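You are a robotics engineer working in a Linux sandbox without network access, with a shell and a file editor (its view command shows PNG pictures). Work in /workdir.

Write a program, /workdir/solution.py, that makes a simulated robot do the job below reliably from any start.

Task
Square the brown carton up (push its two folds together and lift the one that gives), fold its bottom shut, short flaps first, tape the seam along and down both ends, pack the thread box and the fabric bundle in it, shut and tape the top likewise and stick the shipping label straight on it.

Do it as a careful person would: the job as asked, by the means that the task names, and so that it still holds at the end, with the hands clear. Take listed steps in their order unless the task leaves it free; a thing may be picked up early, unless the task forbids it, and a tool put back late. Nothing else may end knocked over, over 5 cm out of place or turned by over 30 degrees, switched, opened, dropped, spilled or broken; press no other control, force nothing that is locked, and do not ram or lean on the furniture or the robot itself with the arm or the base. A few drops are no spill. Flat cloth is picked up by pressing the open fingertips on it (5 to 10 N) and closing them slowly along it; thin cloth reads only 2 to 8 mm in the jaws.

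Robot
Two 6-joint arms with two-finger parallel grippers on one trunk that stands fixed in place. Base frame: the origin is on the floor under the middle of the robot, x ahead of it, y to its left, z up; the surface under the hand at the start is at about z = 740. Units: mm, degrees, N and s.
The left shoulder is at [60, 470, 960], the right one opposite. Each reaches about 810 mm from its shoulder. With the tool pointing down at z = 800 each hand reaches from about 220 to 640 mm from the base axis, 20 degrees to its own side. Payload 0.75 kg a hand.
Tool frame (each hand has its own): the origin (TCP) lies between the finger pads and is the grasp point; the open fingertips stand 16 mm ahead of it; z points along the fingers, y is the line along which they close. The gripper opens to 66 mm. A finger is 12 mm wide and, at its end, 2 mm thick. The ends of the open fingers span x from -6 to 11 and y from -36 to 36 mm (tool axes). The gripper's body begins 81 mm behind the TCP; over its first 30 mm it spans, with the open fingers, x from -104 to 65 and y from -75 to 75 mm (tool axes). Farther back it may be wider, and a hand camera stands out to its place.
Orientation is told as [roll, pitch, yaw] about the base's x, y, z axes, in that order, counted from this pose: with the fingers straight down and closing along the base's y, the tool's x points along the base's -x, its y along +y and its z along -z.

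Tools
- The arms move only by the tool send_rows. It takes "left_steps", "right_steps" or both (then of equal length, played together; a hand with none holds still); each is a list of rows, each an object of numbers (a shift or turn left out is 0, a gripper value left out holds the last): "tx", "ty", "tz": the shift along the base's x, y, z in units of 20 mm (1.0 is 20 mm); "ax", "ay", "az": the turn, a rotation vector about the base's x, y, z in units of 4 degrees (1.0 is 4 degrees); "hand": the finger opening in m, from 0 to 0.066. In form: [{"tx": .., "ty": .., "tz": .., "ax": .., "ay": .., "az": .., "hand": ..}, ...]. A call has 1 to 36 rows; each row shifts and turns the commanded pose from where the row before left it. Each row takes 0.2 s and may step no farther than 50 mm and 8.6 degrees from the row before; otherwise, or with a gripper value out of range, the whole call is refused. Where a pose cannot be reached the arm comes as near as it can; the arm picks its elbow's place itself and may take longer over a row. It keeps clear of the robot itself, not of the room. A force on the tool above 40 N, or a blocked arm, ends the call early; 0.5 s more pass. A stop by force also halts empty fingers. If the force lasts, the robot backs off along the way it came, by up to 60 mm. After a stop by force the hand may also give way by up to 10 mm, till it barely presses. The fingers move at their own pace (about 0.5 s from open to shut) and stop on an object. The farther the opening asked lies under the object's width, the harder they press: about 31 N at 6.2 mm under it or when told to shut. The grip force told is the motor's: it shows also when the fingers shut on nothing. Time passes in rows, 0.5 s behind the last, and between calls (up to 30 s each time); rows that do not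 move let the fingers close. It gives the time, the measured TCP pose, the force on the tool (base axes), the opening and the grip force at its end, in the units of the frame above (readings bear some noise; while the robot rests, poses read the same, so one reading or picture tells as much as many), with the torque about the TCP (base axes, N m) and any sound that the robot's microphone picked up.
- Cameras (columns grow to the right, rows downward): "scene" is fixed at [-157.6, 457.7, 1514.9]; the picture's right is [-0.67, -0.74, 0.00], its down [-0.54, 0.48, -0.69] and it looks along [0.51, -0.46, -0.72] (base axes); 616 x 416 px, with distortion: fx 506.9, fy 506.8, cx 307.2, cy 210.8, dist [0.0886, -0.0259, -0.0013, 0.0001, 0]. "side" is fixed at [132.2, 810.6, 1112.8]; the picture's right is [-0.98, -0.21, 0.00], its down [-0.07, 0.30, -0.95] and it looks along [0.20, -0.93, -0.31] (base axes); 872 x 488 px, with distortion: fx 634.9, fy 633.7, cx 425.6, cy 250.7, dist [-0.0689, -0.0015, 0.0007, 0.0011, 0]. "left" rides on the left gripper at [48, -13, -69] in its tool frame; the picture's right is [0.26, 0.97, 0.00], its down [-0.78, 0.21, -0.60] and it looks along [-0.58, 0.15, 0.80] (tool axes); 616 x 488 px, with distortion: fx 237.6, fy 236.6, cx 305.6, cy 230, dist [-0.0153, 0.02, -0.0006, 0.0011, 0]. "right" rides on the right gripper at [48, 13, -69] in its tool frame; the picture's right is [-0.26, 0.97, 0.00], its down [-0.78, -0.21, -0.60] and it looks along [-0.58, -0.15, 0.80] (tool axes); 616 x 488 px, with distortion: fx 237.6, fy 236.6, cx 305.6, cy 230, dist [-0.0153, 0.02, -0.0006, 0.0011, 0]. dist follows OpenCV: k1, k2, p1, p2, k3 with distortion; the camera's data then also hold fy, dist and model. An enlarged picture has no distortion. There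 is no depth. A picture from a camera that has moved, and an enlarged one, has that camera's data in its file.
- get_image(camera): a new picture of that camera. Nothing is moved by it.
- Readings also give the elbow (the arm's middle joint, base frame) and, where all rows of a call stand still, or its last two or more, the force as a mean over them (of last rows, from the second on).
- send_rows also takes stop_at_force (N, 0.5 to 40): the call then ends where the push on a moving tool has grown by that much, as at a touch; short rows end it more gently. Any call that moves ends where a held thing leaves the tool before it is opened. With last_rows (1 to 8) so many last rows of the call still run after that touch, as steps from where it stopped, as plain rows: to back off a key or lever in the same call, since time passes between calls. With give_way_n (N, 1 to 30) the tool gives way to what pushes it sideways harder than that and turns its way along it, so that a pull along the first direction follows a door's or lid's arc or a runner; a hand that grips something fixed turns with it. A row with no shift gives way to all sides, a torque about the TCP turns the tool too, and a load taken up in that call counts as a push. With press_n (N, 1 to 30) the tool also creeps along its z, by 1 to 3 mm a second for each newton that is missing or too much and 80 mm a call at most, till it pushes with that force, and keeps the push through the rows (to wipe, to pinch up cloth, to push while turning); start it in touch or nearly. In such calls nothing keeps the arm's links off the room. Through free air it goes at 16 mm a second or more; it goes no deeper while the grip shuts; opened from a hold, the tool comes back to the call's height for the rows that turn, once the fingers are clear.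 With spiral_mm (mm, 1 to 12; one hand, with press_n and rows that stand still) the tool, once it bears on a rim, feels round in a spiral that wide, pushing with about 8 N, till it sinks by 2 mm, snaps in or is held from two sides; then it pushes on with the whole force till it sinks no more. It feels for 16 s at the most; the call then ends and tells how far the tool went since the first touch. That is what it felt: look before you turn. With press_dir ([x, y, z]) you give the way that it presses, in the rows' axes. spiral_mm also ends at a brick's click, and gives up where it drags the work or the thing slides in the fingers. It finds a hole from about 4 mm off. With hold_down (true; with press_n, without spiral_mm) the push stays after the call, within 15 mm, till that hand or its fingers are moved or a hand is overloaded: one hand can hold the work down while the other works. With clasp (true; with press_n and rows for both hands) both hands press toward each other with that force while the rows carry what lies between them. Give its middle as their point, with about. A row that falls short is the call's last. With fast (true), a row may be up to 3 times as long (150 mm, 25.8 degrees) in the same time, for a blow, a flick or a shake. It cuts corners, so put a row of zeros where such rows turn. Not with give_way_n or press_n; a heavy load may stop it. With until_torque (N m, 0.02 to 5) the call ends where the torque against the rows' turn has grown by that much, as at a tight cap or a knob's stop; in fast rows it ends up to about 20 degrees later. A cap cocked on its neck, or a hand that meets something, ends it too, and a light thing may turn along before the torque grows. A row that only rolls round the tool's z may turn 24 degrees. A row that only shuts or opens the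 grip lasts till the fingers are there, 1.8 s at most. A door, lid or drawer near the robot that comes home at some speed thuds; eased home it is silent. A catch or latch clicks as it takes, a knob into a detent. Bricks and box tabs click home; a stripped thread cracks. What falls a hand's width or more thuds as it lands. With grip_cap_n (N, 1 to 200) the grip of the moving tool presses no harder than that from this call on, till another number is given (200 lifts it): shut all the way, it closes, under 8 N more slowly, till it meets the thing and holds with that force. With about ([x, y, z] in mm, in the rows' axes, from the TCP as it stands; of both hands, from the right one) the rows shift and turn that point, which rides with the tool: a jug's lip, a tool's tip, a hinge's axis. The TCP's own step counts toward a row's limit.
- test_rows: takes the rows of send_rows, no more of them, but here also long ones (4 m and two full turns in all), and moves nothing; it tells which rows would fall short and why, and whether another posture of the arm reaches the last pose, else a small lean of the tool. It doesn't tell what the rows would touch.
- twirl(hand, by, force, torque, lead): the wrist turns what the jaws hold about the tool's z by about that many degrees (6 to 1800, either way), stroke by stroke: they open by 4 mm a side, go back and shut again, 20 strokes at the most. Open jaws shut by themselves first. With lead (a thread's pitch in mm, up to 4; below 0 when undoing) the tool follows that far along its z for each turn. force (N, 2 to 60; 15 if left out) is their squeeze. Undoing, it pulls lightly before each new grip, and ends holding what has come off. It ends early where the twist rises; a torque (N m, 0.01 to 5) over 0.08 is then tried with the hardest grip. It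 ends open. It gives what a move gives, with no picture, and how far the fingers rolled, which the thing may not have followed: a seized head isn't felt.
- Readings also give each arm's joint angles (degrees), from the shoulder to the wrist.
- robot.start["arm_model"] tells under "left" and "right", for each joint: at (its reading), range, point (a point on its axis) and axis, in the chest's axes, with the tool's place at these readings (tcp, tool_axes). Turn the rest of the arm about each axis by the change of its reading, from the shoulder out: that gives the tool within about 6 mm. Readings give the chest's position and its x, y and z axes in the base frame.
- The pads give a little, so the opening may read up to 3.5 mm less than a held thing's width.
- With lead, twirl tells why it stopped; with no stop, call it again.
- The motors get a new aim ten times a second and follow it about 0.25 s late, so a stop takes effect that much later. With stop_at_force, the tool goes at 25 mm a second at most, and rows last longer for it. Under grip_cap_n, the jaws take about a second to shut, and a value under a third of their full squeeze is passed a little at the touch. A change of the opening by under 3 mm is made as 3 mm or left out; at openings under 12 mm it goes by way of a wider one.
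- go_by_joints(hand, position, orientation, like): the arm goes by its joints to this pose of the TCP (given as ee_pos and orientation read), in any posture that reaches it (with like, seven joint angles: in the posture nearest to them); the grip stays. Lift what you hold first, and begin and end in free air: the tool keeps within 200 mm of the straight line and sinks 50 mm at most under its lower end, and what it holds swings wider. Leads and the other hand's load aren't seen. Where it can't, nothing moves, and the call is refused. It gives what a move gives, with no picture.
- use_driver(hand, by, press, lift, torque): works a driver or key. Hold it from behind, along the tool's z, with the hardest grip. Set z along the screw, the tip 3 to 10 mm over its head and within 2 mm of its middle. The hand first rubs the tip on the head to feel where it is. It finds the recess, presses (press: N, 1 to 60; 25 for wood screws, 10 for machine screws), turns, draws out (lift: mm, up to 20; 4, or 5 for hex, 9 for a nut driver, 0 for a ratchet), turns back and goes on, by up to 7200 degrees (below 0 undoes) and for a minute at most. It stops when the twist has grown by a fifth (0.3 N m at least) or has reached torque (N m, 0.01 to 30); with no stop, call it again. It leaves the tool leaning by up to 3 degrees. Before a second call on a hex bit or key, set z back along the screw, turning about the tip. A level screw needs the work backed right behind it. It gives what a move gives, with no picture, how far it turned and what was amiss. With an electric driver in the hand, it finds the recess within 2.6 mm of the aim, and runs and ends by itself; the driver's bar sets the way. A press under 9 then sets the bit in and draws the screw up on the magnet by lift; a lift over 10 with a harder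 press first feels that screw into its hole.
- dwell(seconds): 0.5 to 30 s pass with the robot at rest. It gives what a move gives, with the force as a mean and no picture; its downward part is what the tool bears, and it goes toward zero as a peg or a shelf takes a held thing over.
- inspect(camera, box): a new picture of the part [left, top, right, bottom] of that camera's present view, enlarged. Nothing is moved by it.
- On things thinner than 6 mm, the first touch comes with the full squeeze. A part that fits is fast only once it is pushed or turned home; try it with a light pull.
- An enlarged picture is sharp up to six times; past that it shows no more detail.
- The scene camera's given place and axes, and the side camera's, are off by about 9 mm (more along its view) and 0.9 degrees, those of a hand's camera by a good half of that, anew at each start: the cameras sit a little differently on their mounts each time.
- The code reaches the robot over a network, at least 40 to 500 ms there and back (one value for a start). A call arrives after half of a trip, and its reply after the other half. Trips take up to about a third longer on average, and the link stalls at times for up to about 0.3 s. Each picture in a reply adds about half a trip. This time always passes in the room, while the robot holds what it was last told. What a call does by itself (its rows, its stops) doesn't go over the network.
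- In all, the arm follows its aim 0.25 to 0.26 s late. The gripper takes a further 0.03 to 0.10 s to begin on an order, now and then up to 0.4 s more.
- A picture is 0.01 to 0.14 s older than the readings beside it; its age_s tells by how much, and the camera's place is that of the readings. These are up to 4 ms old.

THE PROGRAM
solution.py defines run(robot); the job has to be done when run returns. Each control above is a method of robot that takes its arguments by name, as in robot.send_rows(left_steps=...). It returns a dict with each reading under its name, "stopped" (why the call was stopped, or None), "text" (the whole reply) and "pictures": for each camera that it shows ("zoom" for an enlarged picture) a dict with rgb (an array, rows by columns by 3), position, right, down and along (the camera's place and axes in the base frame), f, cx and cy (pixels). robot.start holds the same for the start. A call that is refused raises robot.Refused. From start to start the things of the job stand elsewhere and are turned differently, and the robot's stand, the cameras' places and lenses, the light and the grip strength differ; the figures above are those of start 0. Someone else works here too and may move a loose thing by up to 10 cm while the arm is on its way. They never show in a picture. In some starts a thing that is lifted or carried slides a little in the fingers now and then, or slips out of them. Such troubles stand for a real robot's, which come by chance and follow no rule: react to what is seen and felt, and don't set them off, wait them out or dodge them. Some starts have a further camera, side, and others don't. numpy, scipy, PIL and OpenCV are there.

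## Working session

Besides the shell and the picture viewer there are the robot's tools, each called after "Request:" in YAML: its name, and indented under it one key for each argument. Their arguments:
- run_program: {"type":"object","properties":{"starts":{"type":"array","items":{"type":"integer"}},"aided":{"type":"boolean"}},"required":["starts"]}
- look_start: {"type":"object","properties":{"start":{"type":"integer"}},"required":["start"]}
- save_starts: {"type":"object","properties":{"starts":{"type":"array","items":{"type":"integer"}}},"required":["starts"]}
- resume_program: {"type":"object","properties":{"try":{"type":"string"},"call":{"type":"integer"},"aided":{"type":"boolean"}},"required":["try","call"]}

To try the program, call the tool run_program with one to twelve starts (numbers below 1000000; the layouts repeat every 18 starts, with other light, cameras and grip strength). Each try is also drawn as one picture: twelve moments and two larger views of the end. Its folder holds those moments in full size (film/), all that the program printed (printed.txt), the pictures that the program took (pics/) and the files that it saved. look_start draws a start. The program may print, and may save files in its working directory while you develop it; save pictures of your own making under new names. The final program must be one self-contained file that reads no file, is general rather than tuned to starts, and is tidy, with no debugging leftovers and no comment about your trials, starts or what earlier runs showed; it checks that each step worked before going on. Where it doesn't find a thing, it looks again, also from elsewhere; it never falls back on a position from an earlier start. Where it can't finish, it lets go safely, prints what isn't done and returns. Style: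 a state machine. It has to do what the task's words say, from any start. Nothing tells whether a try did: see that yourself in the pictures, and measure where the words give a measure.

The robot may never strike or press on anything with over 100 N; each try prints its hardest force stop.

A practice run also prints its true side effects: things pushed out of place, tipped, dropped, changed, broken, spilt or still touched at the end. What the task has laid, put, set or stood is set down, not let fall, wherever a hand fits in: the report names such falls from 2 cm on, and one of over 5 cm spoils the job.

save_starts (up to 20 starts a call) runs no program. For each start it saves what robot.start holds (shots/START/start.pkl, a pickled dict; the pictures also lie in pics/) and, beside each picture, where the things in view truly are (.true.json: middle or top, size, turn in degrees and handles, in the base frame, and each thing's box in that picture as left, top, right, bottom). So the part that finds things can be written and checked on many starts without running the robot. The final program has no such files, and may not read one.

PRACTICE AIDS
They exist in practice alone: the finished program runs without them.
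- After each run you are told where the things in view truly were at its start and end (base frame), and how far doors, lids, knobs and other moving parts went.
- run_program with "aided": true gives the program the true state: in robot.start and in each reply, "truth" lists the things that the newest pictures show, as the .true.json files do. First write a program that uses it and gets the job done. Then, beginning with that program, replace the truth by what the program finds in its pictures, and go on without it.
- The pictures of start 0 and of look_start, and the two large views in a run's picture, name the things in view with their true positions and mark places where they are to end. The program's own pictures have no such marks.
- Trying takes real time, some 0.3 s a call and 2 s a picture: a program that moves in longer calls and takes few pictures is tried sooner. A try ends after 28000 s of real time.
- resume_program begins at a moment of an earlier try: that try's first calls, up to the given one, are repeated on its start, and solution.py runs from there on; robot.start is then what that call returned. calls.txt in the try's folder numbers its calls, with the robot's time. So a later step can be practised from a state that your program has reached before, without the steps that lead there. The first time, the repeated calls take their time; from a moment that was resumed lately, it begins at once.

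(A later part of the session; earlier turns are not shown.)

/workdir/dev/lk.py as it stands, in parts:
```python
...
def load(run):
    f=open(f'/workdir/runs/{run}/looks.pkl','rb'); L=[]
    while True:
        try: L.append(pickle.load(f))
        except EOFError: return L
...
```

```bash
cd /workdir && cat src/i_pack.py src/j_label.py src/z_run.py
```

```text
# ---------------------------------------------------------------- turning over and packing

def facing_away(thing, hand):
    """The frame of a thing that looks the same from both ends, with its x away from a hand's shoulder."""
    return thing @ Pose(R=rz(180 * (thing.R[:, 0] @ (thing.p - shoulder(hand)) < 0)))


def tipping(start, goal, reach, stand):
    """The way of a carton's middle while it is tipped by 90 degrees, near side up, just over the table.

    It reaches so far ahead of its middle, and stands so far under it.
    """
    way = []
    for angle in np.arange(0, 91, 7.5):
        pose = start.toward(goal, angle / 90) @ Pose(R=ry(angle))
        pose.p[2] = TABLE + reach * sin(angle) + stand * cos(angle) + 15
        way.append(pose)
    return way + [way[-1].shifted(-17 * EZ)]


def side_flap_holds(span, height, pitch, splay):
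    """Both hands' holds, from the lying carton's middle, on the two upright flaps at its near end."""
    return {h: Pose((-106, SIDE[h] * (span + CARD / 2), height), axes((cos(pitch), 0, -sin(pitch)), x=-EZ))
            .turned(-SIDE[h] * splay * EZ, vec(-HEIGHT / 2, SIDE[h] * span, 0)) for h in HANDS}


def stand_up(job, holds, reach, stand, goal):
    """Stands the lying carton up on its far end."""
    arms = job.arms

    def middle():
        return flat_pose(*job.box.p[:2], job.box.yaw, TABLE + stand)

    def astride(hand, back=0.0):
        return middle() @ holds[hand].shifted(-SIDE[hand] * 9 * EY) @ Pose(-back * EZ)

    job.approach("carton", lambda: {h: astride(h, 55) for h in HANDS})
    lying = middle()
    job.must(arms.move({h: [astride(h), lying @ holds[h]] for h in HANDS}, step=10), "met something at the flaps")
    arms.grip(dict.fromkeys(HANDS, 0), rows=5)
    job.note("pinched")
    job.must(min(arms.opening.values()) > 1, "missed a flap")
    way = tipping(lying, goal, reach, stand)
    job.must(arms.move({h: [pose @ holds[h] for pose in way] for h in HANDS}, step=14, spin=4),
             "could not stand the carton up")
    job.note("stood")
    arms.grip(dict.fromkeys(HANDS, 50))
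    arms.shift({h: 50 * EZ + goal.R @ (-15, 10 * SIDE[h], 0) for h in HANDS})


def turn_over(job):
    """Clasps the carton between the open hands and lays it on its far end."""
    arms = job.arms

    def middle():
        return job.box.shifted(-HEIGHT / 2 * EZ)

    def slanted(hand, slant):
        side = SIDE[hand]
        return tool((-42, side * (HALF[1] + CARD), 4),
                    axes((sin(slant), -side * cos(slant), 0), x=-vec(cos(slant), side * sin(slant), 0)))

    first = {h: easiest(h, [middle()], [slanted(h, s) for s in slants])
             for h, slants in (("left", (28, 20, 36)), ("right", (10, 3, -4, 18)))}
    last = {"left": slanted("left", 28), "right": slanted("right", 20)}

    def clasp(hand, share, gap=0.0, push=0.0):
        pose = way[round(share * (len(way) - 1))] if share else middle()
        outward = SIDE[hand] * pose.R[:, 1]
        return (pose @ first[hand].toward(last[hand], share)).shifted(gap * outward).pushing(-push * outward)

    job.approach("carton", lambda: {h: clasp(h, 0, 35) for h in HANDS}, dict.fromkeys(HANDS, 56))
    job.stances = ("bottom", "tipped")
    way = [pose.shifted(3 * EZ) for pose in tipping(middle(), flat_pose(450, -30, -3), HALF[0] + CARD, HEIGHT / 2 + FLAP)]
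    way[-1] = way[-2].shifted(-20 * EZ)
    job.must(arms.move({h: [clasp(h, 0), clasp(h, 0, push=9)] for h in HANDS}, step=8), "could not clasp the carton")
    job.note("clasped")
    job.must(arms.move({h: [clasp(h, s, push=9) for s in np.linspace(0.01, 1, len(way))] for h in HANDS}, step=12, spin=4),
             "could not tip the carton")
    job.note("tipped")
    arms.move({h: [clasp(h, 1), clasp(h, 1, 35)] for h in HANDS}, step=10)
    return look_at_carton


def stand_on_bottom(job):
    """Takes the tipped carton by its long flaps and stands it on its taped bottom."""
    job.stances = ("tipped", "top")
    stand_up(job, side_flap_holds(HALF[1], 12, 20, 17), HEIGHT / 2 + CARD, HALF[0] + CARD, flat_pose(402, -30, -4))
    return look_at_carton


GOODS = {"thread box": ("left", vec(125, 52, 44)), "fabric bundle": ("right", vec(130, 54, 38))}


def still_to_pack(job):
    """The goods that are not in the carton: what was taken there counts once it has been seen in it."""
    job.packed |= {name for name in job.taken if job.eyes.shows_inside(name)}
    return [name for name in GOODS if name not in job.packed]


def goods_hold(name, lean=12.0, back=0.0):
    """The tool in the frame of one of the goods: across it, with the wrist leaning toward its near end."""
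    return tool((-back, 0, GOODS[name][1][2] - 21), leaning(-EX, lean, -EX))


def goods_grip(job, name, hold, height=0.0):
    return (facing_away(job.eyes.pose(name), GOODS[name][0]) @ hold).shifted(height * EZ)


def grasp_goods(job, name, hold):
    hand = GOODS[name][0]
    job.approach(name, lambda: {hand: goods_grip(job, name, hold, 70)})
    job.must(job.arms.move({hand: goods_grip(job, name, hold)}, step=8), "met something at the " + name)
    job.arms.grip({hand: 0}, rows=5)
    job.note("gripped")
    job.must(job.arms.opening[hand] > 35, "missed the " + name)


def draw_nearer(job):
    """Drags the next of the goods, which lies too far off to be lifted upright, toward the shoulder."""
    arms, name = job.arms, still_to_pack(job)[0]
    hand = GOODS[name][0]
    grasp_goods(job, name, goods_hold(name, 28, 30))
    job.must(arms.shift({hand: 80 * unit((shoulder(hand) - arms.aim[hand].p) * (1, 1, 0)) + 4 * EZ}, step=8),
             "could not drag the " + name)
    arms.grip({hand: WIDE})
    arms.shift({hand: 80 * EZ})
    return pack


def pack(job):
    """Lays the next of the goods into the carton, lengthwise against the wall across from the hand."""
    arms, name = job.arms, still_to_pack(job)[0]
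    (hand, size), hold = GOODS[name], goods_hold(name)
    side = SIDE[hand]

    def inside(across, height, tilt):
        """The thing's underside so far across, and its lower edge so high over the floor."""
        lift = CARD - HEIGHT + height + size[1] / 2 * sin(tilt)
        return job.box @ Pose((-3, -side * across, lift), rx(-side * tilt)) @ hold

    if np.linalg.norm((job.eyes.thing(name, hand).p - shoulder(hand))[:2]) > 615:
        return draw_nearer
    grasp_goods(job, name, hold)
    job.taken[name] = goods_grip(job, name, hold)
    arms.carry(hand, 1.0)
    job.must(arms.shift({hand: 80 * EZ}, step=14), "could not lift the " + name)
    job.find_carton([other for other in HANDS if other != hand])
    arms.travel({hand: inside(0, 195, 10)}, margin=55)
    job.note("carried")
    job.must(arms.opening[hand] > 35, "lost the " + name)
    job.must(arms.move({hand: [inside(5, 95, 12), inside(42, 55, 20)]}, step=12), "could not get into the carton")
    job.must(arms.move({hand: inside(44, 8, 20)}, step=8), "could not lay the " + name + " down")
    job.note("in")
    arms.carry(hand, 0)
    arms.grip({hand: size[1] + 10})
    job.note("let go")
    arms.move({hand: [inside(32, 50, 20), inside(5, 110, 12), inside(0, 170, 10)]}, step=12)
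    return look_at_carton


def put_back(job):
    """Sets goods that a hand still has down where they were taken."""
    arms = job.arms
    for name, grip in job.taken.items():
        hand, size = GOODS[name]
        if name not in job.packed and 35 < arms.opening[hand] < size[1] + 4:
            arms.shift({hand: max(TABLE + 210 - arms.at[hand].p[2], 20) * EZ}, step=14)
            arms.travel({hand: grip.shifted(70 * EZ)}, margin=55)
            arms.move({hand: grip.shifted(2 * EZ)}, step=8)
    return start_over
# ---------------------------------------------------------------- the label

def label_place(box):
    return box @ Pose((0, 30, CARD))


class Pinch:
    """The left fingers over and under an edge of the label: its near end (side 0) or its left edge (side -90).

    The hand may stand at a slant to that edge. It is turned about the line of closing for that, so the edge stays level.
    """

    DEPTH = 14.0

    def __init__(self, side, slant, camera):
        self.inward, self.slant = rz(side) @ EX, slant
        self.span = np.abs(self.inward[:2]) @ LABEL
        R = rz(side) @ axes((cos(25), 0, -sin(25)), x=camera * EY) @ ry(camera * slant)
        self.hold = tool((self.DEPTH - self.span / 2) * self.inward, R)  # in the label's frame

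    def lowering(self, box, angle):
        """The hand's pose while the label, stuck at its other edge, rises to the fingers at this angle."""
        place, free = label_place(box), self.span - self.DEPTH
        return (place @ self.hold).shifted(free * (1 - cos(angle)) * place.R @ self.inward + (free * sin(angle) + 2) * EZ)


def next_when_sealed(job):
    """The state that follows for the packed and taped carton; None when the job is done."""
    job.label = job.eyes.stuck_label()
    job.note("label %s" % (job.label and np.r_[job.box.inv()(job.label.p)[:2], wrap(job.label.yaw - job.box.yaw, 180)]))
    if not job.label:
        return shift_carton if astray(job.box, 50, 18) else take_label
    return None if job.wiped else wipe_label


def take_label(job):
    """Pinches the end of the label that stands out and draws it off the feeder."""
    arms = job.arms

    def grip(pinch, along=0.0, up=0.0):
        label = facing_away(job.eyes.pose("label"), "left")
        return (label @ pinch.hold).shifted(label.R @ (along, 0, up))

    def merit(pinch):
        poses = [grip(pinch, -45, 70), grip(pinch), grip(pinch, -100, 31), pinch.lowering(job.box, 5)]
        poses += line(grip(pinch, -100, 140), pinch.lowering(job.box, 42).shifted(30 * EZ), 12)
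        return min(25, *(ease("left", pose) for pose in poses)) - abs(pinch.slant) / 3

    if job.pinch and job.eyes.label_fallen():
        return take_fallen_label
    job.eyes.thing("label", "left")
    pinch = job.pinch = max((Pinch(0, slant, camera) for slant in range(-30, 31, 10) for camera in (1, -1)), key=merit)
    job.approach("label", lambda: {"left": grip(pinch, -45, 70)}, {"left": 36})
    job.must(arms.move({"left": grip(pinch, -35, 5)}, step=12), "met something at the label")
    arms.settle(["left"])
    job.note("pregrasp")
    job.must(arms.move({"left": grip(pinch)}, step=6), "met something at the label")
    arms.grip({"left": 0})
    job.note("pinched")
    job.must(arms.move({"left": [grip(pinch, -50, 6), grip(pinch, -100, 31)]}, step=7), "could not draw the label off")
    job.note("drawn")
    return lift_label


def take_fallen_label(job):
    """Pinches a label that leans on its feeder by its left edge, and lifts it off."""
    arms = job.arms
    job.pinch = Pinch(-90, -10, -1)

    def grip(out=0.0, off=0.0, up=0.0):
        label = job.eyes.pose("label") @ label_slope(job.eyes.seen["label"].values[3])
        return {"left": (label @ job.pinch.hold.shifted((4, out - 2, off))).shifted(up * EZ)}

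    job.approach("label", lambda: grip(50, 25, 45), {"left": 26})
    job.must(arms.move(grip(34, 8), step=10), "met something beside the label")
    arms.settle(["left"])
    job.note("pregrasp")
    job.must(arms.move(grip(), step=6), "met something at the label")
    arms.move(grip(0, 8), rows=5, grips={"left": 0})
    job.note("pinched")
    job.must(arms.move(grip(0, 45, 15), step=7), "could not lift the label")
    job.note("drawn")
    return lift_label


def lift_label(job):
    """Lifts the label, which hangs from the fingers, higher than the carton."""
    arms = job.arms
    arms.shift({"left": max(job.box.p[2] + 120 - arms.tip("left")[2], 15) * EZ})
    arms.settle(["left"])
    return carry_label


def carry_label(job):
    """Brings the label over its place."""
    job.find_carton(["right"])
    job.must(job.arms.move({"left": job.pinch.lowering(job.box, 42).shifted(30 * EZ)}), "could not carry the label")
    job.arms.settle(["left"])
    job.note("label over")
    return lay_label


def label_finger(label, x, y=0.0, height=0.0, push=0.0):
    """The right hand's shut fingers on the label."""
    return (label @ tool((x, y, height), leaning(-EY, 28, -EY))).pushing(-push * EZ)


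def lay_label(job):
    """Lays the label down from its free edge, and holds it there while the left fingers leave it."""
    arms, pinch, place = job.arms, job.pinch, label_place(job.box)

    def finger(inward, *rest):
        return label_finger(place, *inward * pinch.inward[:2], *rest)

    way, edge = [pinch.lowering(job.box, angle) for angle in (42, 34, 26, 18, 11, 5)], pinch.span / 2 - 17
    job.must(arms.move({"left": way}, step=7), "could not lay the label down")
    job.note("label laid")
    arms.travel({"right": finger(edge, 30)}, grips={"right": 0})
    dabs = [finger(edge), finger(edge, 0, 7), finger(edge, 14), finger(5, 16), finger(5), finger(5, 0, 7)]
    job.must(arms.move({"right": dabs}, step=8), "could not press the label")
    job.note("pressed")
    arms.move({"left": way[-1].shifted(7 * EZ)}, rows=4, grips={"left": 14})
    job.note("opened")
    arms.shift({"left": place.R @ (3 * EZ - 35 * pinch.inward)}, step=5)
    job.note("out")
    arms.shift({"left": place.R @ (-40, 70, 70)})
    arms.move({"right": finger(5, 60)}, step=12)
    return look_at_carton


def wipe_label(job):
    """Strokes the label down from its middle to its ends and corners, while the left hand holds the carton."""
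    arms = job.arms
    label = job.label @ Pose(R=rz(180 * (job.label.R[:, 0] @ job.box.R[:, 0] < 0)))
    holding = job.box @ tool((-90, 50, CARD), leaning(rz(30) @ EY, 50, -rz(30) @ EY))
    arms.travel({"left": holding.shifted(30 * EZ), "right": label_finger(label, 10, 0, 30)}, grips=dict.fromkeys(HANDS, 0))
    job.must(arms.move({"left": [holding, holding.pushing(-17 * EZ)]}, step=8), "could not hold the carton")
    strokes = []
    for x, y in ((-50, 0), (54, 0), (-50, 27), (-50, -27), (54, -27), (54, 27)):
        strokes += [label_finger(label, *spot)
                    for spot in ((0, y / 3, 14), (0, y / 3, 0, 6), (x / 4, y, 0, 6), (x, y, 0, 6), (x, y, 14))]
    job.must(arms.move({"right": strokes}, step=14), "could not wipe the label on")
    job.note("wiped")
    arms.move({"left": holding.shifted((-30, 70, 70)), "right": arms.aim["right"].shifted((0, -80, 70))})
    job.wiped = True
    return look_at_carton
# ---------------------------------------------------------------- the state machine

def look_at_carton(job):
    """Sees how far the job has got."""
    stance = job.find_carton()
    if stance == "lying":
        return next_when_lying(job)
    if stance == "tipped":
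        return stand_on_bottom
    job.end = stance
    return next_when_standing(job)


def start_over(job):
    """Opens the fingers, draws the hands back along them and lifts them clear."""
    arms = job.arms
    for hand in HANDS:
        arms.carry(hand, 0)
    arms.move({h: Pose(arms.at[h].p, arms.at[h].R) for h in HANDS}, rows=4,
              grips={h: arms.opening[h] + 30 for h in HANDS}, grip_cap_n=200)
    for _ in range(2):
        if arms.shift({h: (-45 * arms.at[h].R[:, 2] + 30 * EZ) * (arms.tip(h)[2] < TABLE + 280) for h in HANDS}, step=12):
            break
    arms.settle(HANDS)
    return look_at_carton


# The state that follows a trouble in a state, if not start_over: what a hand holds is first set down.
AFTER_TROUBLE = {**dict.fromkeys((take_gun, fetch_gun, leave_seam, return_gun), lift_gun),
                 **dict.fromkeys((line_up_gun, tape_far_half, tape_near_half), leave_seam),
                 pack: put_back, carry_label: lift_label, start_over: look_at_carton}
# How often a state is tried for an end of the carton, if not 7 times.
PATIENCE = {look_at_carton: 60, start_over: 30, snap_open: 12, place_flat: 12, pack: 12}


class Job:
    """What the states share."""

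    def __init__(self, robot):
        self.robot, self.arms = robot, Arms(robot)
        self.eyes = Eyes(robot, self.arms)
        self.stances, self.end, self.retries = ("lying",), "bottom", 0
        self.splayed, self.sealed, self.packed = set(), set(), set()
        self.strip_sounded_right, self.taken = {}, {}
        self.opening_place = self.gun_home = self.roller = self.pinch = self.label = self.lost = None
        self.gun_hold, self.wiped = gun_hold(), False

    @property
    def box(self):
        return self.eyes.pose("carton")

    @property
    def wall(self):
        return max(self.eyes.seen["carton"].values[3], 0)

    @property
    def flaps(self):
        return dict(zip(FLAPS, self.eyes.seen["carton"].values[4:]))

    @staticmethod
    def must(worked, otherwise):
        if not worked:
            raise Trouble(otherwise)

    def find_carton(self, hands=HANDS):
        """Looks for the carton with these hands' cameras, and tells its stance."""
        possible = ("bottom", "tipped", "top") if "bottom" in self.sealed else ("lying", "bottom")
        self.stances = (self.eyes.carton(self.stances, possible, hands),)
        return self.stances[0]

    def undone(self):
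        steps = {"the bottom is not shut and taped": "bottom" in self.sealed,
                 **{"the %s is not packed" % name: name in self.packed for name in GOODS},
                 "the top is not shut and taped": "top" in self.sealed,
                 "the tape gun is not back in its place": not self.gun_home,
                 "the label is not stuck on": self.label and self.wiped,
                 "the label is not straight": not self.label or abs(wrap(self.label.yaw - self.box.yaw, 180)) < 10}
        return [step for step, done in steps.items() if not done]

    def approach(self, name, places, grips=None):
        """Takes the open hands to their places() near a thing, and looks at it again from there. Gives its pose.

        A thing that can't be seen from there is looked for anew, and trusted if that finds it where it was.
        """
        for _ in range(3):
            before, hands = self.eyes.pose(name), list(places())
            self.arms.travel(places(), dict.fromkeys(hands, WIDE))
            if not self.eyes.again(name, hands):
                lost, self.lost = self.lost, before
                self.must(lost and lost.gap(before)[0] < 12, "the %s is no longer where it was" % name)
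            if max(before.gap(self.eyes.pose(name)) / vec(18, 6)) < 1:
                self.must(self.arms.move(places(), rows=3, grips=grips), "met something near the " + name)
                self.arms.settle(hands)
                self.note("approached")
                return self.eyes.pose(name)
        raise Trouble("the %s does not keep still" % name)


def run(robot):
    job, state, visits, troubles, given_up = Job(robot), look_at_carton, Counter(), 0, False
    while state and not (given_up and state is look_at_carton):
        job.retries = visits[state, job.end]
        visits[state, job.end] += 1
        job.note(state)
        try:
            if job.retries >= PATIENCE.get(state, 7):
                given_up = True
                raise Trouble("tried too often")
            state = state(job)
        except (Trouble, robot.Refused, ValueError) as trouble:
            print("%s: %s" % (state.__name__, trouble))
            job.note("trouble")
            state, troubles = AFTER_TROUBLE.get(state, start_over), troubles + 1
            given_up = given_up or troubles > 20
    print("Not done: " + "; ".join(job.undone()) if job.undone() else "Done.")
```

```bash
cd /workdir && cat src/a_geometry.py src/b_arms.py
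```

```text
from collections import Counter, namedtuple
from copy import copy
from itertools import product

import cv2
import numpy as np
from scipy.linalg import block_diag
from scipy.spatial.transform import Rotation

# ---------------------------------------------------------------- geometry

EX, EY, EZ = np.eye(3)
DOWN = np.diag([-1.0, 1.0, -1.0])  # tool axes with the fingers straight down
TABLE = 740.0
HANDS = ("left", "right")
SIDE = {"left": 1.0, "right": -1.0}


def vec(*v):
    return np.array(v, float)


def unit(v):
    return np.asarray(v, float) / np.linalg.norm(v)


def sin(degrees):
    return np.sin(np.radians(degrees))


def cos(degrees):
    return np.cos(np.radians(degrees))


def wrap(degrees, period=360.0):
    return (degrees + period / 2) % period - period / 2


def turn(v):
    """Rotation matrix of a rotation vector in degrees."""
    angle = np.linalg.norm(v)
    if angle < 1e-12:
        return np.eye(3)
    x, y, z = np.asarray(v, float) / angle
    k = np.array([[0, -z, y], [z, 0, -x], [-y, x, 0]])
    return np.eye(3) + sin(angle) * k + (1 - cos(angle)) * k @ k


def turn_of(matrix):
    """Rotation vector, in degrees, of a rotation matrix."""
    return np.degrees(Rotation.from_matrix(matrix).as_rotvec())


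def rx(a):
    return turn((a, 0, 0))


def ry(a):
    return turn((0, a, 0))


def rz(a):
    return turn((0, 0, a))


def axes(z, x=None, y=None):
    """Axes with the given z, and x or y as near to the given one as can be."""
    z = unit(z)
    if x is None:
        x = np.cross(y, z)
    x = unit(x - z * (z @ x))
    return np.column_stack([x, np.cross(z, x), z])


def heading(v):
    return float(np.degrees(np.arctan2(v[1], v[0])))


class Pose:
    """A place p and axes R; `a @ b` is pose b, given in a, seen from outside a.

    A hand's pose may also hold the push that it is to give there: a force and its moment about p.
    """

    def __init__(self, p=(0, 0, 0), R=None, push=(0, 0, 0, 0, 0, 0)):
        self.p = np.array(p, float)
        self.R = np.eye(3) if R is None else np.array(R, float)
        self.push = np.array(push, float)

    def __matmul__(self, other):
        return Pose(self.p + self.R @ other.p, self.R @ other.R)

    def __call__(self, points):
        return self.p + np.asarray(points, float) @ self.R.T

    def inv(self):
        return Pose(-self.R.T @ self.p, self.R.T)

    def shifted(self, v):
        return Pose(self.p + v, self.R, self.push)

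    def pushing(self, force, point=None):
        lever = np.zeros(3) if point is None else point - self.p
        return Pose(self.p, self.R, np.r_[force, np.cross(lever, force)])

    def turned(self, v, about=None):
        about = self.p if about is None else about
        return Pose(about + turn(v) @ (self.p - about), turn(v) @ self.R)

    def toward(self, other, share):
        spin = turn(share * turn_of(other.R @ self.R.T))
        return Pose(self.p + share * (other.p - self.p), spin @ self.R, self.push + share * (other.push - self.push))

    def gap(self, other):
        """Distance and angle to another pose."""
        return np.linalg.norm(other.p - self.p), np.linalg.norm(turn_of(other.R @ self.R.T))

    @property
    def yaw(self):
        return heading(self.R[:, 0])


def flat_pose(x, y, yaw, z=TABLE):
    return Pose((x, y, z), rz(yaw))


def block(low, high):
    """The eight corners of a box."""
    return np.array([(x, y, z) for x in (low[0], high[0]) for y in (low[1], high[1])
                     for z in (low[2], high[2])], float)
# ---------------------------------------------------------------- arms

TIP = 16.0        # fingertips ahead of the TCP
WIDE = 66.0       # widest opening
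FOREARM, WRIST = 300.0, 199.7
UPPER_ARM = vec(60, 0, 300)
LINK_TO_TOOL = np.array([[0, 0, 1.0], [0, 1, 0], [-1, 0, 0]])
STIFFNESS = vec(145, 210, 430, 55, 60, 22)  # N m per radian
JOINT_RANGE = np.array([[-175, 175], [-104, 70], [2, 178], [-175, 175], [-105, 126], [-175, 175.0]])

HAND_OUTLINE = np.vstack([block(*part) for part in (
    ((-28, -75, -106), (25, 75, -84)), ((-25, -28, -210), (25, 28, -150)), ((-104, -22, -128), (-62, 22, -81)),
    ((44, -22, -84), (65, 22, -64)), ((-14, -60, -45), (18, 60, -45)), ((-5, -36, 0), (5, 36, TIP)))])
HAND_BALLS = np.array([(0, 0, -10), (0, 45, -92), (0, -45, -92), (-75, 0, -105), (40, 0, -80), (0, 0, -170)])
BALL = 37.0           # the radius of these balls, which fill the hand
CLUTTER = TABLE + 80  # all that lies about is lower than this


class Trouble(Exception):
    """A step did not come out as it should."""


def shoulder(hand):
    return vec(60, 470 * SIDE[hand], 960)


def links(hand, q):
    """Axes of the upper arm, the forearm and the hand at the joint angles q."""
    s = -SIDE[hand]
    upper = rz(s * q[0]) @ ry(q[1])
    fore = upper @ ry(q[2] - 90)
    return upper, fore, fore @ rx(s * q[3]) @ ry(q[4]) @ rx(s * q[5])


def forward(hand, q):
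    """Tool pose at the joint angles q."""
    upper, fore, link = links(hand, q)
    p = shoulder(hand) + upper @ UPPER_ARM + fore[:, 0] * FOREARM + link[:, 0] * WRIST
    return Pose(p, link @ LINK_TO_TOOL)


def inverse(hand, pose):
    """Joint angles for a tool pose (elbow up, wrist bent forward), or None out of reach."""
    s = -SIDE[hand]
    link = pose.R @ LINK_TO_TOOL.T
    wrist = pose.p - WRIST * link[:, 0] - shoulder(hand)
    out, span, upper = np.hypot(*wrist[:2]), np.linalg.norm(wrist), np.linalg.norm(UPPER_ARM)
    bend = (upper ** 2 + span ** 2 - FOREARM ** 2) / (2 * upper * span)
    if abs(bend) > 1:
        return None
    rise = np.degrees(np.arctan2(wrist[2], out) + np.arccos(bend))
    lean = 90 - rise - np.degrees(np.arctan2(UPPER_ARM[0], UPPER_ARM[2]))
    pitch = -heading((out - upper * cos(rise), wrist[2] - upper * sin(rise)))
    m = (rz(heading(wrist)) @ ry(pitch)).T @ link
    return vec(s * heading(wrist), lean, pitch - lean + 90, s * heading((-m[2, 0], m[1, 0])),
               np.degrees(np.arccos(np.clip(m[0, 0], -1, 1))), s * heading((m[0, 2], m[0, 1])))


def skew(hand, q, offsets):
    """Where the tool is, seen from where it is read, if the joints truly stand by these offsets beyond q."""
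    return forward(hand, q).inv() @ forward(hand, q + offsets)


def ease(hand, pose):
    """Degrees to spare at the tightest joint, a stretched arm and a straight wrist included."""
    q = inverse(hand, pose)
    if q is None:
        return -90.0
    return float(min((q - JOINT_RANGE[:, 0]).min(), (JOINT_RANGE[:, 1] - q).min(), q[4] - 8, q[2] - 18))


def easiest(hand, way, holds, enough=15.0):
    """The first of the holds with which the hand follows a thing's way with ease, else the best."""
    return max(holds, key=lambda hold: min(enough, *(ease(hand, pose @ hold) for pose in way)))


def slack(hand, q, trend):
    """By how much the soft joints must be told beyond q: their sag, and their friction along the trend."""
    upper, fore, link = links(hand, np.r_[0, q[1:]])
    load = (upper @ UPPER_ARM)[0] / 300 + 0.55 * fore[0, 0] + 0.15 * link[0, 0]
    sag = vec(0, -1.32 * load, -0.3 * fore[0, 0], 0, 0, 0)
    return sag + 0.9 * trend * vec(0.17, 0.42 + 0.67 * abs(load), 0.42, 0.24, 0.28, 0.17)


def strain(hand, q, push):
    """By how much the joints must be told beyond q for the tool to give a push."""
    s = -SIDE[hand]
    upper, fore, link = links(hand, q)
    from_wrist = WRIST * link[:, 0]
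    from_elbow = from_wrist + FOREARM * fore[:, 0]
    levers = [from_elbow + upper @ UPPER_ARM] * 2 + [from_elbow] + [from_wrist] * 3
    hinges = [s * EZ, upper[:, 1], upper[:, 1], s * fore[:, 0], (fore @ rx(s * q[3]))[:, 1], s * link[:, 0]]
    torques = np.sum(hinges * (np.cross(levers, push[:3]) + push[3:]), axis=1) / 1000
    return np.degrees(torques / STIFFNESS)


def tool(point, R, at=(0, 0, TIP)):
    """The tool pose with axes R that has its own point `at` (the fingertips' middle) at `point`."""
    return Pose(np.asarray(point, float) - R @ np.asarray(at, float), R)


def leaning(toward, angle, camera):
    """Tool axes, fingers down, with the wrist leaning toward one side and the camera on another."""
    return axes(-unit(toward) * sin(angle) - EZ * cos(angle), x=camera)


def line(start, goal, count):
    return [start.toward(goal, (i + 1) / count) for i in range(count)]


def rows_for(start, goal, step=25.0, spin=6.0):
    distance, angle = start.gap(goal)
    return int(np.ceil(max(distance / step, angle / spin, np.linalg.norm((goal.push - start.push)[:3]) / 2.5)))


def sweep(hand, start, goal):
    """The poses from start to goal with the joints turning evenly; None if either is out of reach."""
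    a, b = inverse(hand, start), inverse(hand, goal)
    if a is None or b is None:
        return None
    probe = [forward(hand, a + (b - a) * i / 12) for i in range(13)]
    gaps = np.array([p.gap(q) for p, q in zip(probe, probe[1:])]).max(0) * 12
    count = 1 + int(max(gaps[0] / 38, gaps[1] / 7.5))
    return [forward(hand, a + (b - a) * (i + 1) / count) for i in range(count)]


def room_between(paths):
    """The least gap between the hands on two paths that are played together."""
    rows = range(max(map(len, paths.values())))
    a, b = (np.array([path[min(i, len(path) - 1)](HAND_BALLS) for i in rows]) for path in paths.values())
    return np.linalg.norm(a[:, :, None] - b[:, None], axis=3).min() - 2 * BALL


class Drive:
    """Turns the poses wanted of one hand into the poses that it has to be told."""

    def __init__(self, hand):
        self.hand = hand
        self.weight, self.weight_at, self.offsets = 0.0, np.zeros(3), np.zeros(6)
        self.told = self.bias = self.give = self.q = self.trend = None

    def restart(self, reading):
        self.told, self.bias, self.give = reading, Pose(), Pose()
        self.q, self.trend = inverse(self.hand, reading), np.zeros(6)

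    def follow(self, pose):
        q = inverse(self.hand, pose)
        if q is not None:
            q = q - self.offsets
            strained = q + strain(self.hand, q, pose.push + pose.pushing(self.weight * EZ, pose(self.weight_at)).push)
            change = wrap(strained - (strained if self.q is None else self.q))
            moved = np.abs(change) > 0.2
            self.trend = np.where(moved, np.sign(change), self.trend)
            self.q = strained - np.where(moved, 0, change)
            told = strained + slack(self.hand, q, self.trend)
            self.give = pose.inv() @ forward(self.hand, told)
        led = pose @ self.give
        return Pose(led.p + self.bias.p, led.R @ self.bias.R)

    def learn(self, pose):
        """The hand, free of touch, has come to this pose for what it was told."""
        self.q, self.bias = None, Pose()
        plain = self.follow(pose)
        self.bias = Pose(self.told.p - plain.p, plain.R.T @ self.told.R)


class Arms:
    """Moves both arms; keeps where the hands are (at) and the poses last wanted (aim)."""

    def __init__(self, robot):
        self.robot = robot
        self.reading, self.at, self.force, self.opening, self.joints = {}, {}, {}, {}, {}
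        self.drives = {h: Drive(h) for h in HANDS}
        self.sounds = []
        self.obstacle = Pose(), np.zeros(3)  # the carton: its place on the table, and how far it reaches from there
        self.read(robot.start)
        self.aim = dict(self.at)
        for h, drive in self.drives.items():
            drive.restart(self.reading[h])
            drive.told = drive.follow(self.at[h])

    def read(self, reply):
        self.reply = reply
        self.sounds += str(reply.get("heard") or "").replace(",", " ").split()
        for hand in HANDS:
            angles = Rotation.from_euler("xyz", reply[hand + "_orientation"], degrees=True)
            self.reading[hand] = Pose(reply[hand + "_ee_pos"], angles.as_matrix() @ DOWN)
            self.force[hand] = vec(*reply[hand + "_ft_force"])
            self.opening[hand] = reply[hand + "_grip_width"]
            self.joints[hand] = np.delete(reply[hand + "_joint angles"], 2)
            self.at[hand] = self.reading[hand] @ skew(hand, self.joints[hand], self.drives[hand].offsets)

    def correct(self, hand, offsets):
        """From now on the joints are taken to stand by these offsets beyond their readings. Nothing moves."""
        drive, aim = self.drives[hand], self.aim[hand]
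        change = skew(hand, self.joints[hand] + drive.offsets, offsets - drive.offsets)
        drive.offsets, self.at[hand] = offsets, self.at[hand] @ change
        self.aim[hand] = Pose((aim @ change).p, aim.R @ change.R, aim.push)

    def tip(self, hand):
        return self.at[hand]((0, 0, TIP))

    def lead(self, hand):
        """How far the wanted place lies from the one that is read."""
        return self.aim[hand].p - self.at[hand].p

    def carry(self, hand, weight, at=(0, 0, 0)):
        """From now on the hand bears this weight at this point of its own."""
        self.drives[hand].weight, self.drives[hand].weight_at = weight, np.asarray(at, float)

    def play(self, paths, grips=None, **options):
        """Runs a row or more for each pose of the paths. Returns whether all rows ran."""
        grips = grips or {}
        rows = {h: [] for h in paths}
        longest = max(map(len, paths.values()))
        for poses in zip(*(path + path[-1:] * (longest - len(path)) for path in paths.values())):
            legs = {h: (self.drives[h].told, self.drives[h].follow(p)) for h, p in zip(paths, poses)}
            parts = 1 + int(max(max(d / 49, a / 8.4) for d, a in (a.gap(b) for a, b in legs.values())))
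            for h, (before, after) in legs.items():
                step = np.r_[(after.p - before.p) / 20, turn_of(after.R @ before.R.T) / 4] / parts
                row = dict(zip(("tx", "ty", "tz", "ax", "ay", "az"), step.tolist()))
                if h in grips:
                    row["hand"] = float(np.clip(grips[h], 0, WIDE)) / 1000
                rows[h] += [row] * parts
                self.drives[h].told = after
        self.aim.update({h: path[-1] for h, path in paths.items()})
        for first in range(0, len(next(iter(rows.values()))), 36):
            self.read(self.robot.send_rows(**{h + "_steps": r[first:first + 36] for h, r in rows.items()}, **options))
            if self.reply["stopped"] or any("out of reach" in key for key in self.reply):
                self.aim = dict(self.at)
                for h in HANDS:
                    self.drives[h].restart(self.reading[h])
                if "left the tool" in (self.reply["stopped"] or ""):
                    raise Trouble("a thing slipped out of the fingers")
                return False
        return True

    def move(self, goals, step=25.0, spin=6.0, rows=1, grips=None, **options):
        """Takes the hands together, on straight lines, through their poses (one or a list each)."""
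        goals = {h: g if isinstance(g, list) else [g] for h, g in goals.items()}
        paths = {h: [self.aim[h]] for h in goals}
        for leg in zip(*goals.values()):
            count = max(rows, *(rows_for(paths[h][-1], goal, step, spin) for h, goal in zip(goals, leg)))
            for h, goal in zip(goals, leg):
                paths[h] += line(paths[h][-1], goal, count)
        return self.play({h: p[1:] for h, p in paths.items()}, grips, **options)

    def shift(self, shifts, **options):
        return self.move({h: self.aim[h].shifted(v) for h, v in shifts.items()}, **options)

    def grip(self, grips, rows=4, **options):
        return self.move({h: self.aim[h] for h in grips}, rows=rows, grips=grips, **options)

    def swing(self, goals, grips=None):
        """Takes the hands through free air with their joints turning evenly."""
        paths = {h: sweep(h, self.aim[h], goal) for h, goal in goals.items()}
        return self.play(paths, grips) if all(paths.values()) else self.move(goals, grips=grips)

    def room_from_carton(self, poses):
        """How near a hand comes to the carton at these poses."""
        place, reach = self.obstacle
        beyond = np.abs(place.inv()(np.vstack([pose(HAND_OUTLINE) for pose in poses]))) - reach
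        return np.min(np.linalg.norm(np.maximum(beyond, 0), axis=1) + np.minimum(beyond.max(axis=1), 0))

    def clearance(self, poses):
        """How near a hand comes, at these poses, to the carton or to what lies about."""
        return min(self.room_from_carton(poses), *(pose(HAND_OUTLINE)[:, 2].min() - CLUTTER for pose in poses))

    def route(self, hand, goal, margin):
        """A way to the goal: straight up, across and straight down, no higher than it has to be."""
        start, best = Pose(self.aim[hand].p, self.aim[hand].R), None
        for up, down in sorted(product(range(0, 201, 40), repeat=2), key=sum):
            high, over = start.shifted(up * EZ), goal.shifted(down * EZ)
            across = sweep(hand, high, over)
            if across and min(ease(hand, high) if up else 1, ease(hand, over) if down else 1) > 0:
                room = self.clearance([high] + across)
                if best is None or room > best[0] + 2:
                    best = room, line(start, high, up // 20) + across + [over] + line(over, goal, down // 20)
                if room > margin:
                    break
        if best is None:
            raise Trouble("the %s hand cannot get there" % hand)
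        return best[1]

    def travel(self, goals, grips=None, margin=20.0):
        """Takes the hands to free places, clear of the carton and of each other, and settles them there."""
        for _ in range(3):
            paths = {h: self.route(h, goal, margin) for h, goal in goals.items()}
            if len(paths) > 1:
                timings = [{**paths, h: [self.aim[h]] * wait + paths[h]} for wait in (0, 4, 8, 16) for h in HANDS]
                paths = max(timings, key=lambda timing: min(round(room_between(timing)), 35))
            if self.play(paths, grips):
                return self.settle(goals)
            self.shift({h: 25 * EZ for h in goals})
            self.settle(goals)
        raise Trouble("the way is blocked")

    def settle(self, hands, within=3.0):
        """In free air: learns what is left of the joints' give and corrects for it."""
        goals = {h: self.aim[h] for h in hands}
        for _ in range(2):
            off = {h: g for h, g in goals.items() if max(g.gap(self.at[h]) * vec(1, 2.5)) > within}
            for h in off:
                self.drives[h].learn(self.at[h])
                self.aim[h] = self.at[h]
            if not off or not self.move(off, rows=2, step=12):
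                return

    def feel(self, ways, reach, step=3.0):
        """Steps each hand along its way till it stays behind, and aims it there. Returns whether all did."""
        ways = dict(ways)
        for _ in range(int(reach / step)):
            before = dict(self.at)
            if not self.shift({h: step * way for h, way in ways.items()}):
                return False
            for h, way in list(ways.items()):
                if (self.at[h].p - before[h].p) @ way < 0.45 * step and self.lead(h) @ way > 0.6 * step:
                    self.aim[h] = self.aim[h].shifted(-(self.lead(h) @ way) * way)
                    del ways[h]
            if not ways:
                return True
        return False
```

```bash
cd /workdir && cat dev/lset.py; cat dev/bset.py; ls runs | tail -14; ls runs/103_*231* ; cat runs/103_*231*/printed.txt
```

```text
"""lset.py program name [code]: a thing searched for in the side pictures of the unaided tries, against its true place"""
import sys,glob,os,json,pickle
os.environ['OMP_NUM_THREADS']='1'; os.environ['OPENBLAS_NUM_THREADS']='1'
sys.path.insert(0,'/workdir/dev'); from xl import loadpic, project
exec(open(sys.argv[1]).read()); NAME=sys.argv[2]; HAND='left' if NAME in('label','thread box') else 'right'
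cv2.setNumThreads(1); np.set_printoptions(suppress=True,linewidth=200)
from multiprocessing import Pool
def truth(s):
    for f in glob.glob('/workdir/shots/%d/pics/*.true.json'%(s%18)):
        d=json.load(open(f)); d=d if isinstance(d,list) else d.get('things',d)
        for t in d:
            if t['name'].endswith(NAME): return vec(*t['centre']),t['yaw']+90*(NAME=='label')
CAL=pickle.load(open('/workdir/dev/cal.pkl','rb'))
def mk(f):
    p=loadpic(f); read=Pose(p['position'],axes(p['along'],x=vec(*p['right'])))@mount_of(HAND).inv()
    cal=Calibration()
    if num(f)>120: cal.__dict__.update(CAL[f.split('/')[3]])
    return View(p,HAND,66,inverse(HAND,read),cal)
num=lambda f:int(os.path.basename(f).split('_')[0])
def dataset():
    out=[]
    for d in sorted(sum((glob.glob('/workdir/runs/%s_start*'%r) for r in('090','093','097','098','100','102','103')),[])):
        s=int(d.split('start')[1]); c,yaw=truth(s); count=Counter()
        for f in sorted(glob.glob(d+'/pics/*_%s.png'%HAND),key=num):
            j=json.load(open(f[:-4]+'.json')); p={a:np.array(b) if isinstance(b,list) else b for a,b in j.items()}
            uv=project(p,c)[0]; dist=np.linalg.norm(c-p['position']); kind=None
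            if (c-p['position'])@p['along']<50 or not(30<uv[0]<586 and 30<uv[1]<450): continue
            az=180+SIDE[HAND]*heading(c-shoulder(HAND)); near=(c-rz(SIDE[HAND]*(az-180))@(30,0,0),az,330)
            for k,(t,az,dd) in enumerate([(vec(x,SIDE[HAND]*y,THINGS[NAME].height),az,dd) for (x,y),az,dd in SIDE_VANTAGES]+[near]):
                cam=vantage(t,SIDE[HAND]*az,60,dd)@mount_of(HAND)
                if np.linalg.norm(cam.p-p['position'])<50 and cam.R[:,2]@p['along']>0.985: kind=k; target=t
            if kind is None and dist<215: kind='pre'; target=c
            if kind is None or count['pre'] and kind!='pre' and NAME!='tape gun' and not count[kind]<0: 
                continue
            count[kind,num(f)>120]+=1; count[kind]+=1
            if count[kind,num(f)>120]<=(1 if kind!=5 else 3): out.append((f,c,yaw,kind,target))
    return out
def one(a):
    f,c,yaw,kind,target=a; v=mk(f); S=THINGS[NAME]
    ref=max((Fit(S,vec(c[0]+dx,c[1]+dy,yaw),[v],(34,24,16,10,6,4,3) if kind=='pre' else (12,8,5,4,3)) for dx in(-10,10) for dy in(-10,10)),key=lambda f:f.merit)
    fit=ref if kind=='pre' else single_out(S,v,target,170 if kind==5 else 320)
    return f,kind,fit and (fit.values,fit.found,fit.in_sight()),c,yaw,ref.found,ref.in_sight()
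if len(sys.argv)>3: exec(sys.argv[3])
R=Pool(2).map(one,dataset()); T=Counter(); F={}
for f,kind,fit,c,yaw,rf,rs in R:
    right=fit and np.linalg.norm(fit[0][:2]-c[:2])<(55 if NAME=='label' else 125) and abs(wrap(fit[0][2]-yaw,180))<20
    tag='ok' if right and fit[1]>0.55 else 'BAD' if fit and kind!='pre' else 'hidden' if rs<0.75 else 'miss'
    T[tag,'wide' if kind in(0,1,2,3,4) else kind]+=1
    if tag=='ok': F.setdefault('wide' if kind in(0,1,2,3,4) else kind,[]).append((fit[1],wrap(fit[0][2]-yaw,180)))
    if tag in('BAD','miss'): print(tag,f[14:-9].replace('/pics/',':').replace('_start','_'),kind,'ref %.2f'%rf,fit[0].round() if fit else '',end='; ')
print(); print(sorted(T.items(),key=str))
for k,v in F.items(): print(k,'found pct 5/50',np.percentile(np.array(v)[:,0],[5,50]).round(2).tolist(),'yaw err sd',np.std(np.array(v)[:,1]).round(1))
"""bset.py program: bundle search over the pictures of the unaided tries"""
import sys,glob,os,json,pickle
os.environ['OMP_NUM_THREADS']='1'; os.environ['OPENBLAS_NUM_THREADS']='1'
sys.path.insert(0,'/workdir/dev'); from xl import loadpic, project
exec(open(sys.argv[1]).read())
cv2.setNumThreads(1)
from multiprocessing import Pool
def truth(s,name):
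    for f in glob.glob('/workdir/shots/%d/pics/*.true.json'%(s%18)):
        d=json.load(open(f)); d=d if isinstance(d,list) else d.get('things',d)
        for t in d:
            if t['name']==name: return vec(*t['centre']),t['yaw']
def mk(f,hand='right'):
    p=loadpic(f); read=Pose(p['position'],axes(p['along'],x=vec(*p['right'])))@mount_of(hand).inv()
    return View(p,hand,66,inverse(hand,read),Calibration())
def dataset():
    out=[]
    for d in sorted(sum((glob.glob('/workdir/runs/%s_start*'%r) for r in('090','093','097','098','100')),[])):
        s=int(d.split('start')[1]); c,yaw=truth(s,'fabric bundle')
        fs=sorted(glob.glob(d+'/pics/*_right.png'),key=lambda f:int(os.path.basename(f).split('_')[0]))
        J=[json.load(open(f[:-4]+'.json')) for f in fs]
        close=[i for i,j in enumerate(J) if np.linalg.norm(j['position']-c)<215 and j['position'][2]<930 and j['position'][1]<-370]
        if not close: print('no close',d); continue
        k=close[0]
        for f,j in list(zip(fs,J))[max(k-4,0):k+1 if s!=255 else k+9]:
            p={a:np.array(b) if isinstance(b,list) else b for a,b in j.items()}
            uv=project(p,c)[0]
            if (c-p['position'])@p['along']>50 and 40<uv[0]<576 and 30<uv[1]<450: out.append((f,c,yaw))
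    return out
def one(a):
    f,c,yaw=a; v=mk(f); S=THINGS['fabric bundle']
    dist=np.linalg.norm(v.camera.p-c)
    target=vec(410,-330,740) if dist>400 else c+vec(-20,20,0)
    fit=FIND(S,[v],target,300 if dist>400 else 150)
    ref=Fit(S,vec(c[0],c[1],yaw),[v],(34,24,16,10,6,4,3))
    if fit is None: return f,dist,vec(0,0,0),0,0,0,c,yaw,ref.in_sight()
    return f,dist,fit.values,fit.found,fit.in_sight(),fit.merit,c,yaw,ref.in_sight()
FIND=lambda S,views,t,r: search([S],views,t,r)
if len(sys.argv)>2: exec(sys.argv[2])
D=dataset(); R=Pool(2).map(one,D)
ok=bad=miss=hid=0; F=[]
for f,dist,val,found,sight,merit,c,yaw,rs in R:
    acc=found>0.62 and sight>0.7; err=np.linalg.norm(val[:2]-c[:2]); right=err<115 and abs(wrap(val[2]-yaw,180))<35
    tag='ok' if acc and right else 'BAD' if acc else 'hidden' if rs<0.75 else 'miss'
    ok+=tag=='ok'; bad+=tag=='BAD'; miss+=tag=='miss'; hid+=tag=='hidden'
    if tag=='ok': F.append((dist,found,*(val[:2]-c[:2]),wrap(val[2]-yaw,180)))
    if tag in('BAD','miss'): print(tag,f[14:].replace('/pics/',' '),int(dist),val.round(),round(found,2),round(sight,2),round(merit,1))
print('ok',ok,'bad',bad,'miss',miss,'hidden',hid); F=np.array(F)
for lo,hi in((0,230),(230,400),(400,900)):
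    G=F[(F[:,0]>=lo)&(F[:,0]<hi)]; print(lo,len(G),'found pct5/50',np.percentile(G[:,1],[5,50]).round(2).tolist(),'err med',np.median(G[:,2:],0).round(1),'mad',np.median(abs(G[:,2:]-np.median(G[:,2:],0)),0).round(1))
100_start255
101_start255
102_start222
102_start224
102_start225
102_start226
102_start227
102_start228
103_start229
103_start230
103_start231
103_start232
103_start233
103_start234
calls.txt
film
film.png
pics
printed.txt
solution.py
pack: the left hand cannot get there
pack: the left hand cannot get there
pack: met something at the thread box
pack: the left hand cannot get there
pack: the left hand cannot get there
pack: the left hand cannot get there
pack: the left hand cannot get there
pack: the left hand cannot get there
put_back: tried too often
Not done: the thread box is not packed; the fabric bundle is not packed; the top is not shut and taped; the label is not stuck on
```

View /workdir/runs/103_start231/film.png

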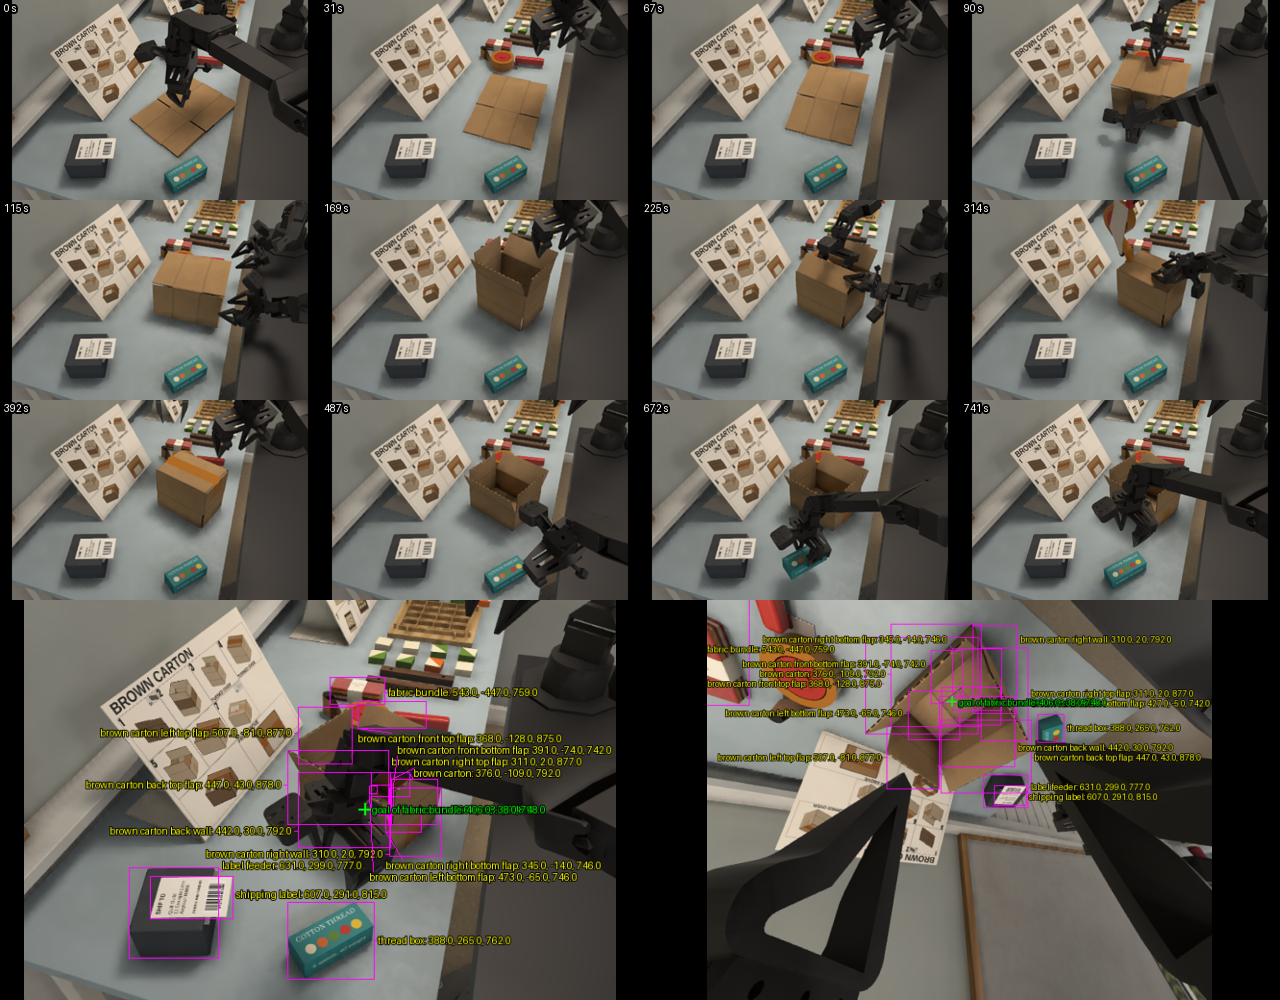

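```bash
cd /workdir && cat > /tmp/p.py <<'E'
import glob,json,os,numpy as np
fs=sorted(glob.glob('/workdir/runs/103_start231/pics/*.png'),key=lambda f:int(os.path.basename(f).split('_')[0]))
for f in fs[-62:]:
    j=json.load(open(f[:-4]+'.json'))
    print(os.path.basename(f),np.round(j['position']),np.round(j['along'],2),np.round(j['right'],2))
E
python3 /tmp/p.py | grep left; grep -n "" runs/103_start231/calls.txt | sed -n '1,3p'; wc -l runs/103_start231/calls.txt
```

```text
202_left.png [ 330.  -37. 1011.] [ 0.34 -0.25 -0.91] [-0.26 -0.95  0.17]
204_left.png [ 330.  -37. 1011.] [ 0.34 -0.25 -0.91] [-0.26 -0.95  0.17]
224_left.png [ 331.  -37. 1011.] [ 0.33 -0.25 -0.91] [-0.26 -0.95  0.17]
226_left.png [ 331.  -37. 1011.] [ 0.33 -0.25 -0.91] [-0.26 -0.95  0.17]
263_left.png [ 218.  141. 1177.] [ 0.71 -0.39 -0.58] [ 0.48  0.88 -0.01]
271_left.png [332. 128. 877.] [ 0.6  -0.78 -0.14] [-0.24 -0.01 -0.97]
281_left.png [ 218.  142. 1178.] [ 0.71 -0.4  -0.58] [ 0.48  0.88 -0.02]
286_left.png [232.  79. 858.] [ 0.92 -0.24  0.31] [ 0.31  0.92 -0.22]
298_left.png [ 218.  140. 1178.] [ 0.71 -0.4  -0.59] [ 0.48  0.88 -0.02]
301_left.png [299.  46. 991.] [ 0.95  0.02 -0.31] [-0.11  0.96 -0.27]
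316_left.png [ 220.  143. 1178.] [ 0.71 -0.4  -0.58] [ 0.48  0.88 -0.02]
319_left.png [ 179.  342. 1143.] [ 0.76  0.12 -0.64] [-0.15  0.99  0.01]
323_left.png [ 173.  372. 1025.] [ 0.67 -0.32 -0.66] [0.44 0.9  0.01]
326_left.png [298. 201. 900.] [ 0.39  0.67 -0.63] [-0.88  0.48 -0.04]
341_left.png [ 216.  142. 1179.] [ 0.71 -0.39 -0.58] [ 0.47  0.88 -0.01]
345_left.png [ 171.  374. 1025.] [ 0.67 -0.32 -0.67] [0.43 0.9  0.  ]
349_left.png [293. 203. 902.] [ 0.4   0.67 -0.62] [-0.87  0.5  -0.02]
367_left.png [ 218.  140. 1177.] [ 0.7  -0.39 -0.59] [ 0.48  0.88 -0.01]
371_left.png [ 171.  372. 1024.] [ 0.67 -0.31 -0.67] [0.43 0.9  0.  ]
373_left.png [295. 204. 902.] [ 0.4   0.67 -0.62] [-0.87  0.49 -0.04]
383_left.png [ 219.  140. 1177.] [ 0.71 -0.4  -0.58] [ 0.48  0.88 -0.02]
387_left.png [ 170.  375. 1025.] [ 0.68 -0.32 -0.66] [ 0.43  0.9  -0.  ]
390_left.png [360. 215. 898.] [ 0.39  0.68 -0.63] [-0.88  0.48 -0.03]
406_left.png [ 218.  140. 1176.] [ 0.71 -0.39 -0.59] [ 0.48  0.88 -0.01]
410_left.png [ 220.  366. 1024.] [ 0.71 -0.23 -0.67] [0.31 0.95 0.  ]
413_left.png [363. 214. 900.] [ 0.38  0.68 -0.62] [-0.88  0.47 -0.03]
427_left.png [ 220.  141. 1178.] [ 0.71 -0.39 -0.59] [ 0.48  0.88 -0.01]
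430_left.png [ 223.  364. 1026.] [ 0.71 -0.23 -0.67] [0.31 0.95 0.  ]
433_left.png [364. 217. 900.] [ 0.39  0.68 -0.63] [-0.88  0.48 -0.03]
448_left.png [ 220.  141. 1176.] [ 0.7  -0.4  -0.59] [ 0.48  0.88 -0.02]
451_left.png [ 225.  363. 1022.] [ 0.7  -0.23 -0.67] [0.32 0.95 0.  ]
453_left.png [360. 207. 901.] [ 0.4   0.67 -0.63] [-0.87  0.49 -0.03]
467_left.png [ 220.  140. 1178.] [ 0.7  -0.4  -0.59] [ 0.48  0.88 -0.02]
471_left.png [ 224.  361. 1025.] [ 0.7  -0.24 -0.67] [0.33 0.94 0.  ]
474_left.png [361. 208. 898.] [ 0.4   0.67 -0.63] [-0.87  0.5  -0.02]
1:1 2.2 s send_rows
2:2 3.1 s send_rows
3:3 3.2 s get_image
436 runs/103_start231/calls.txt
```

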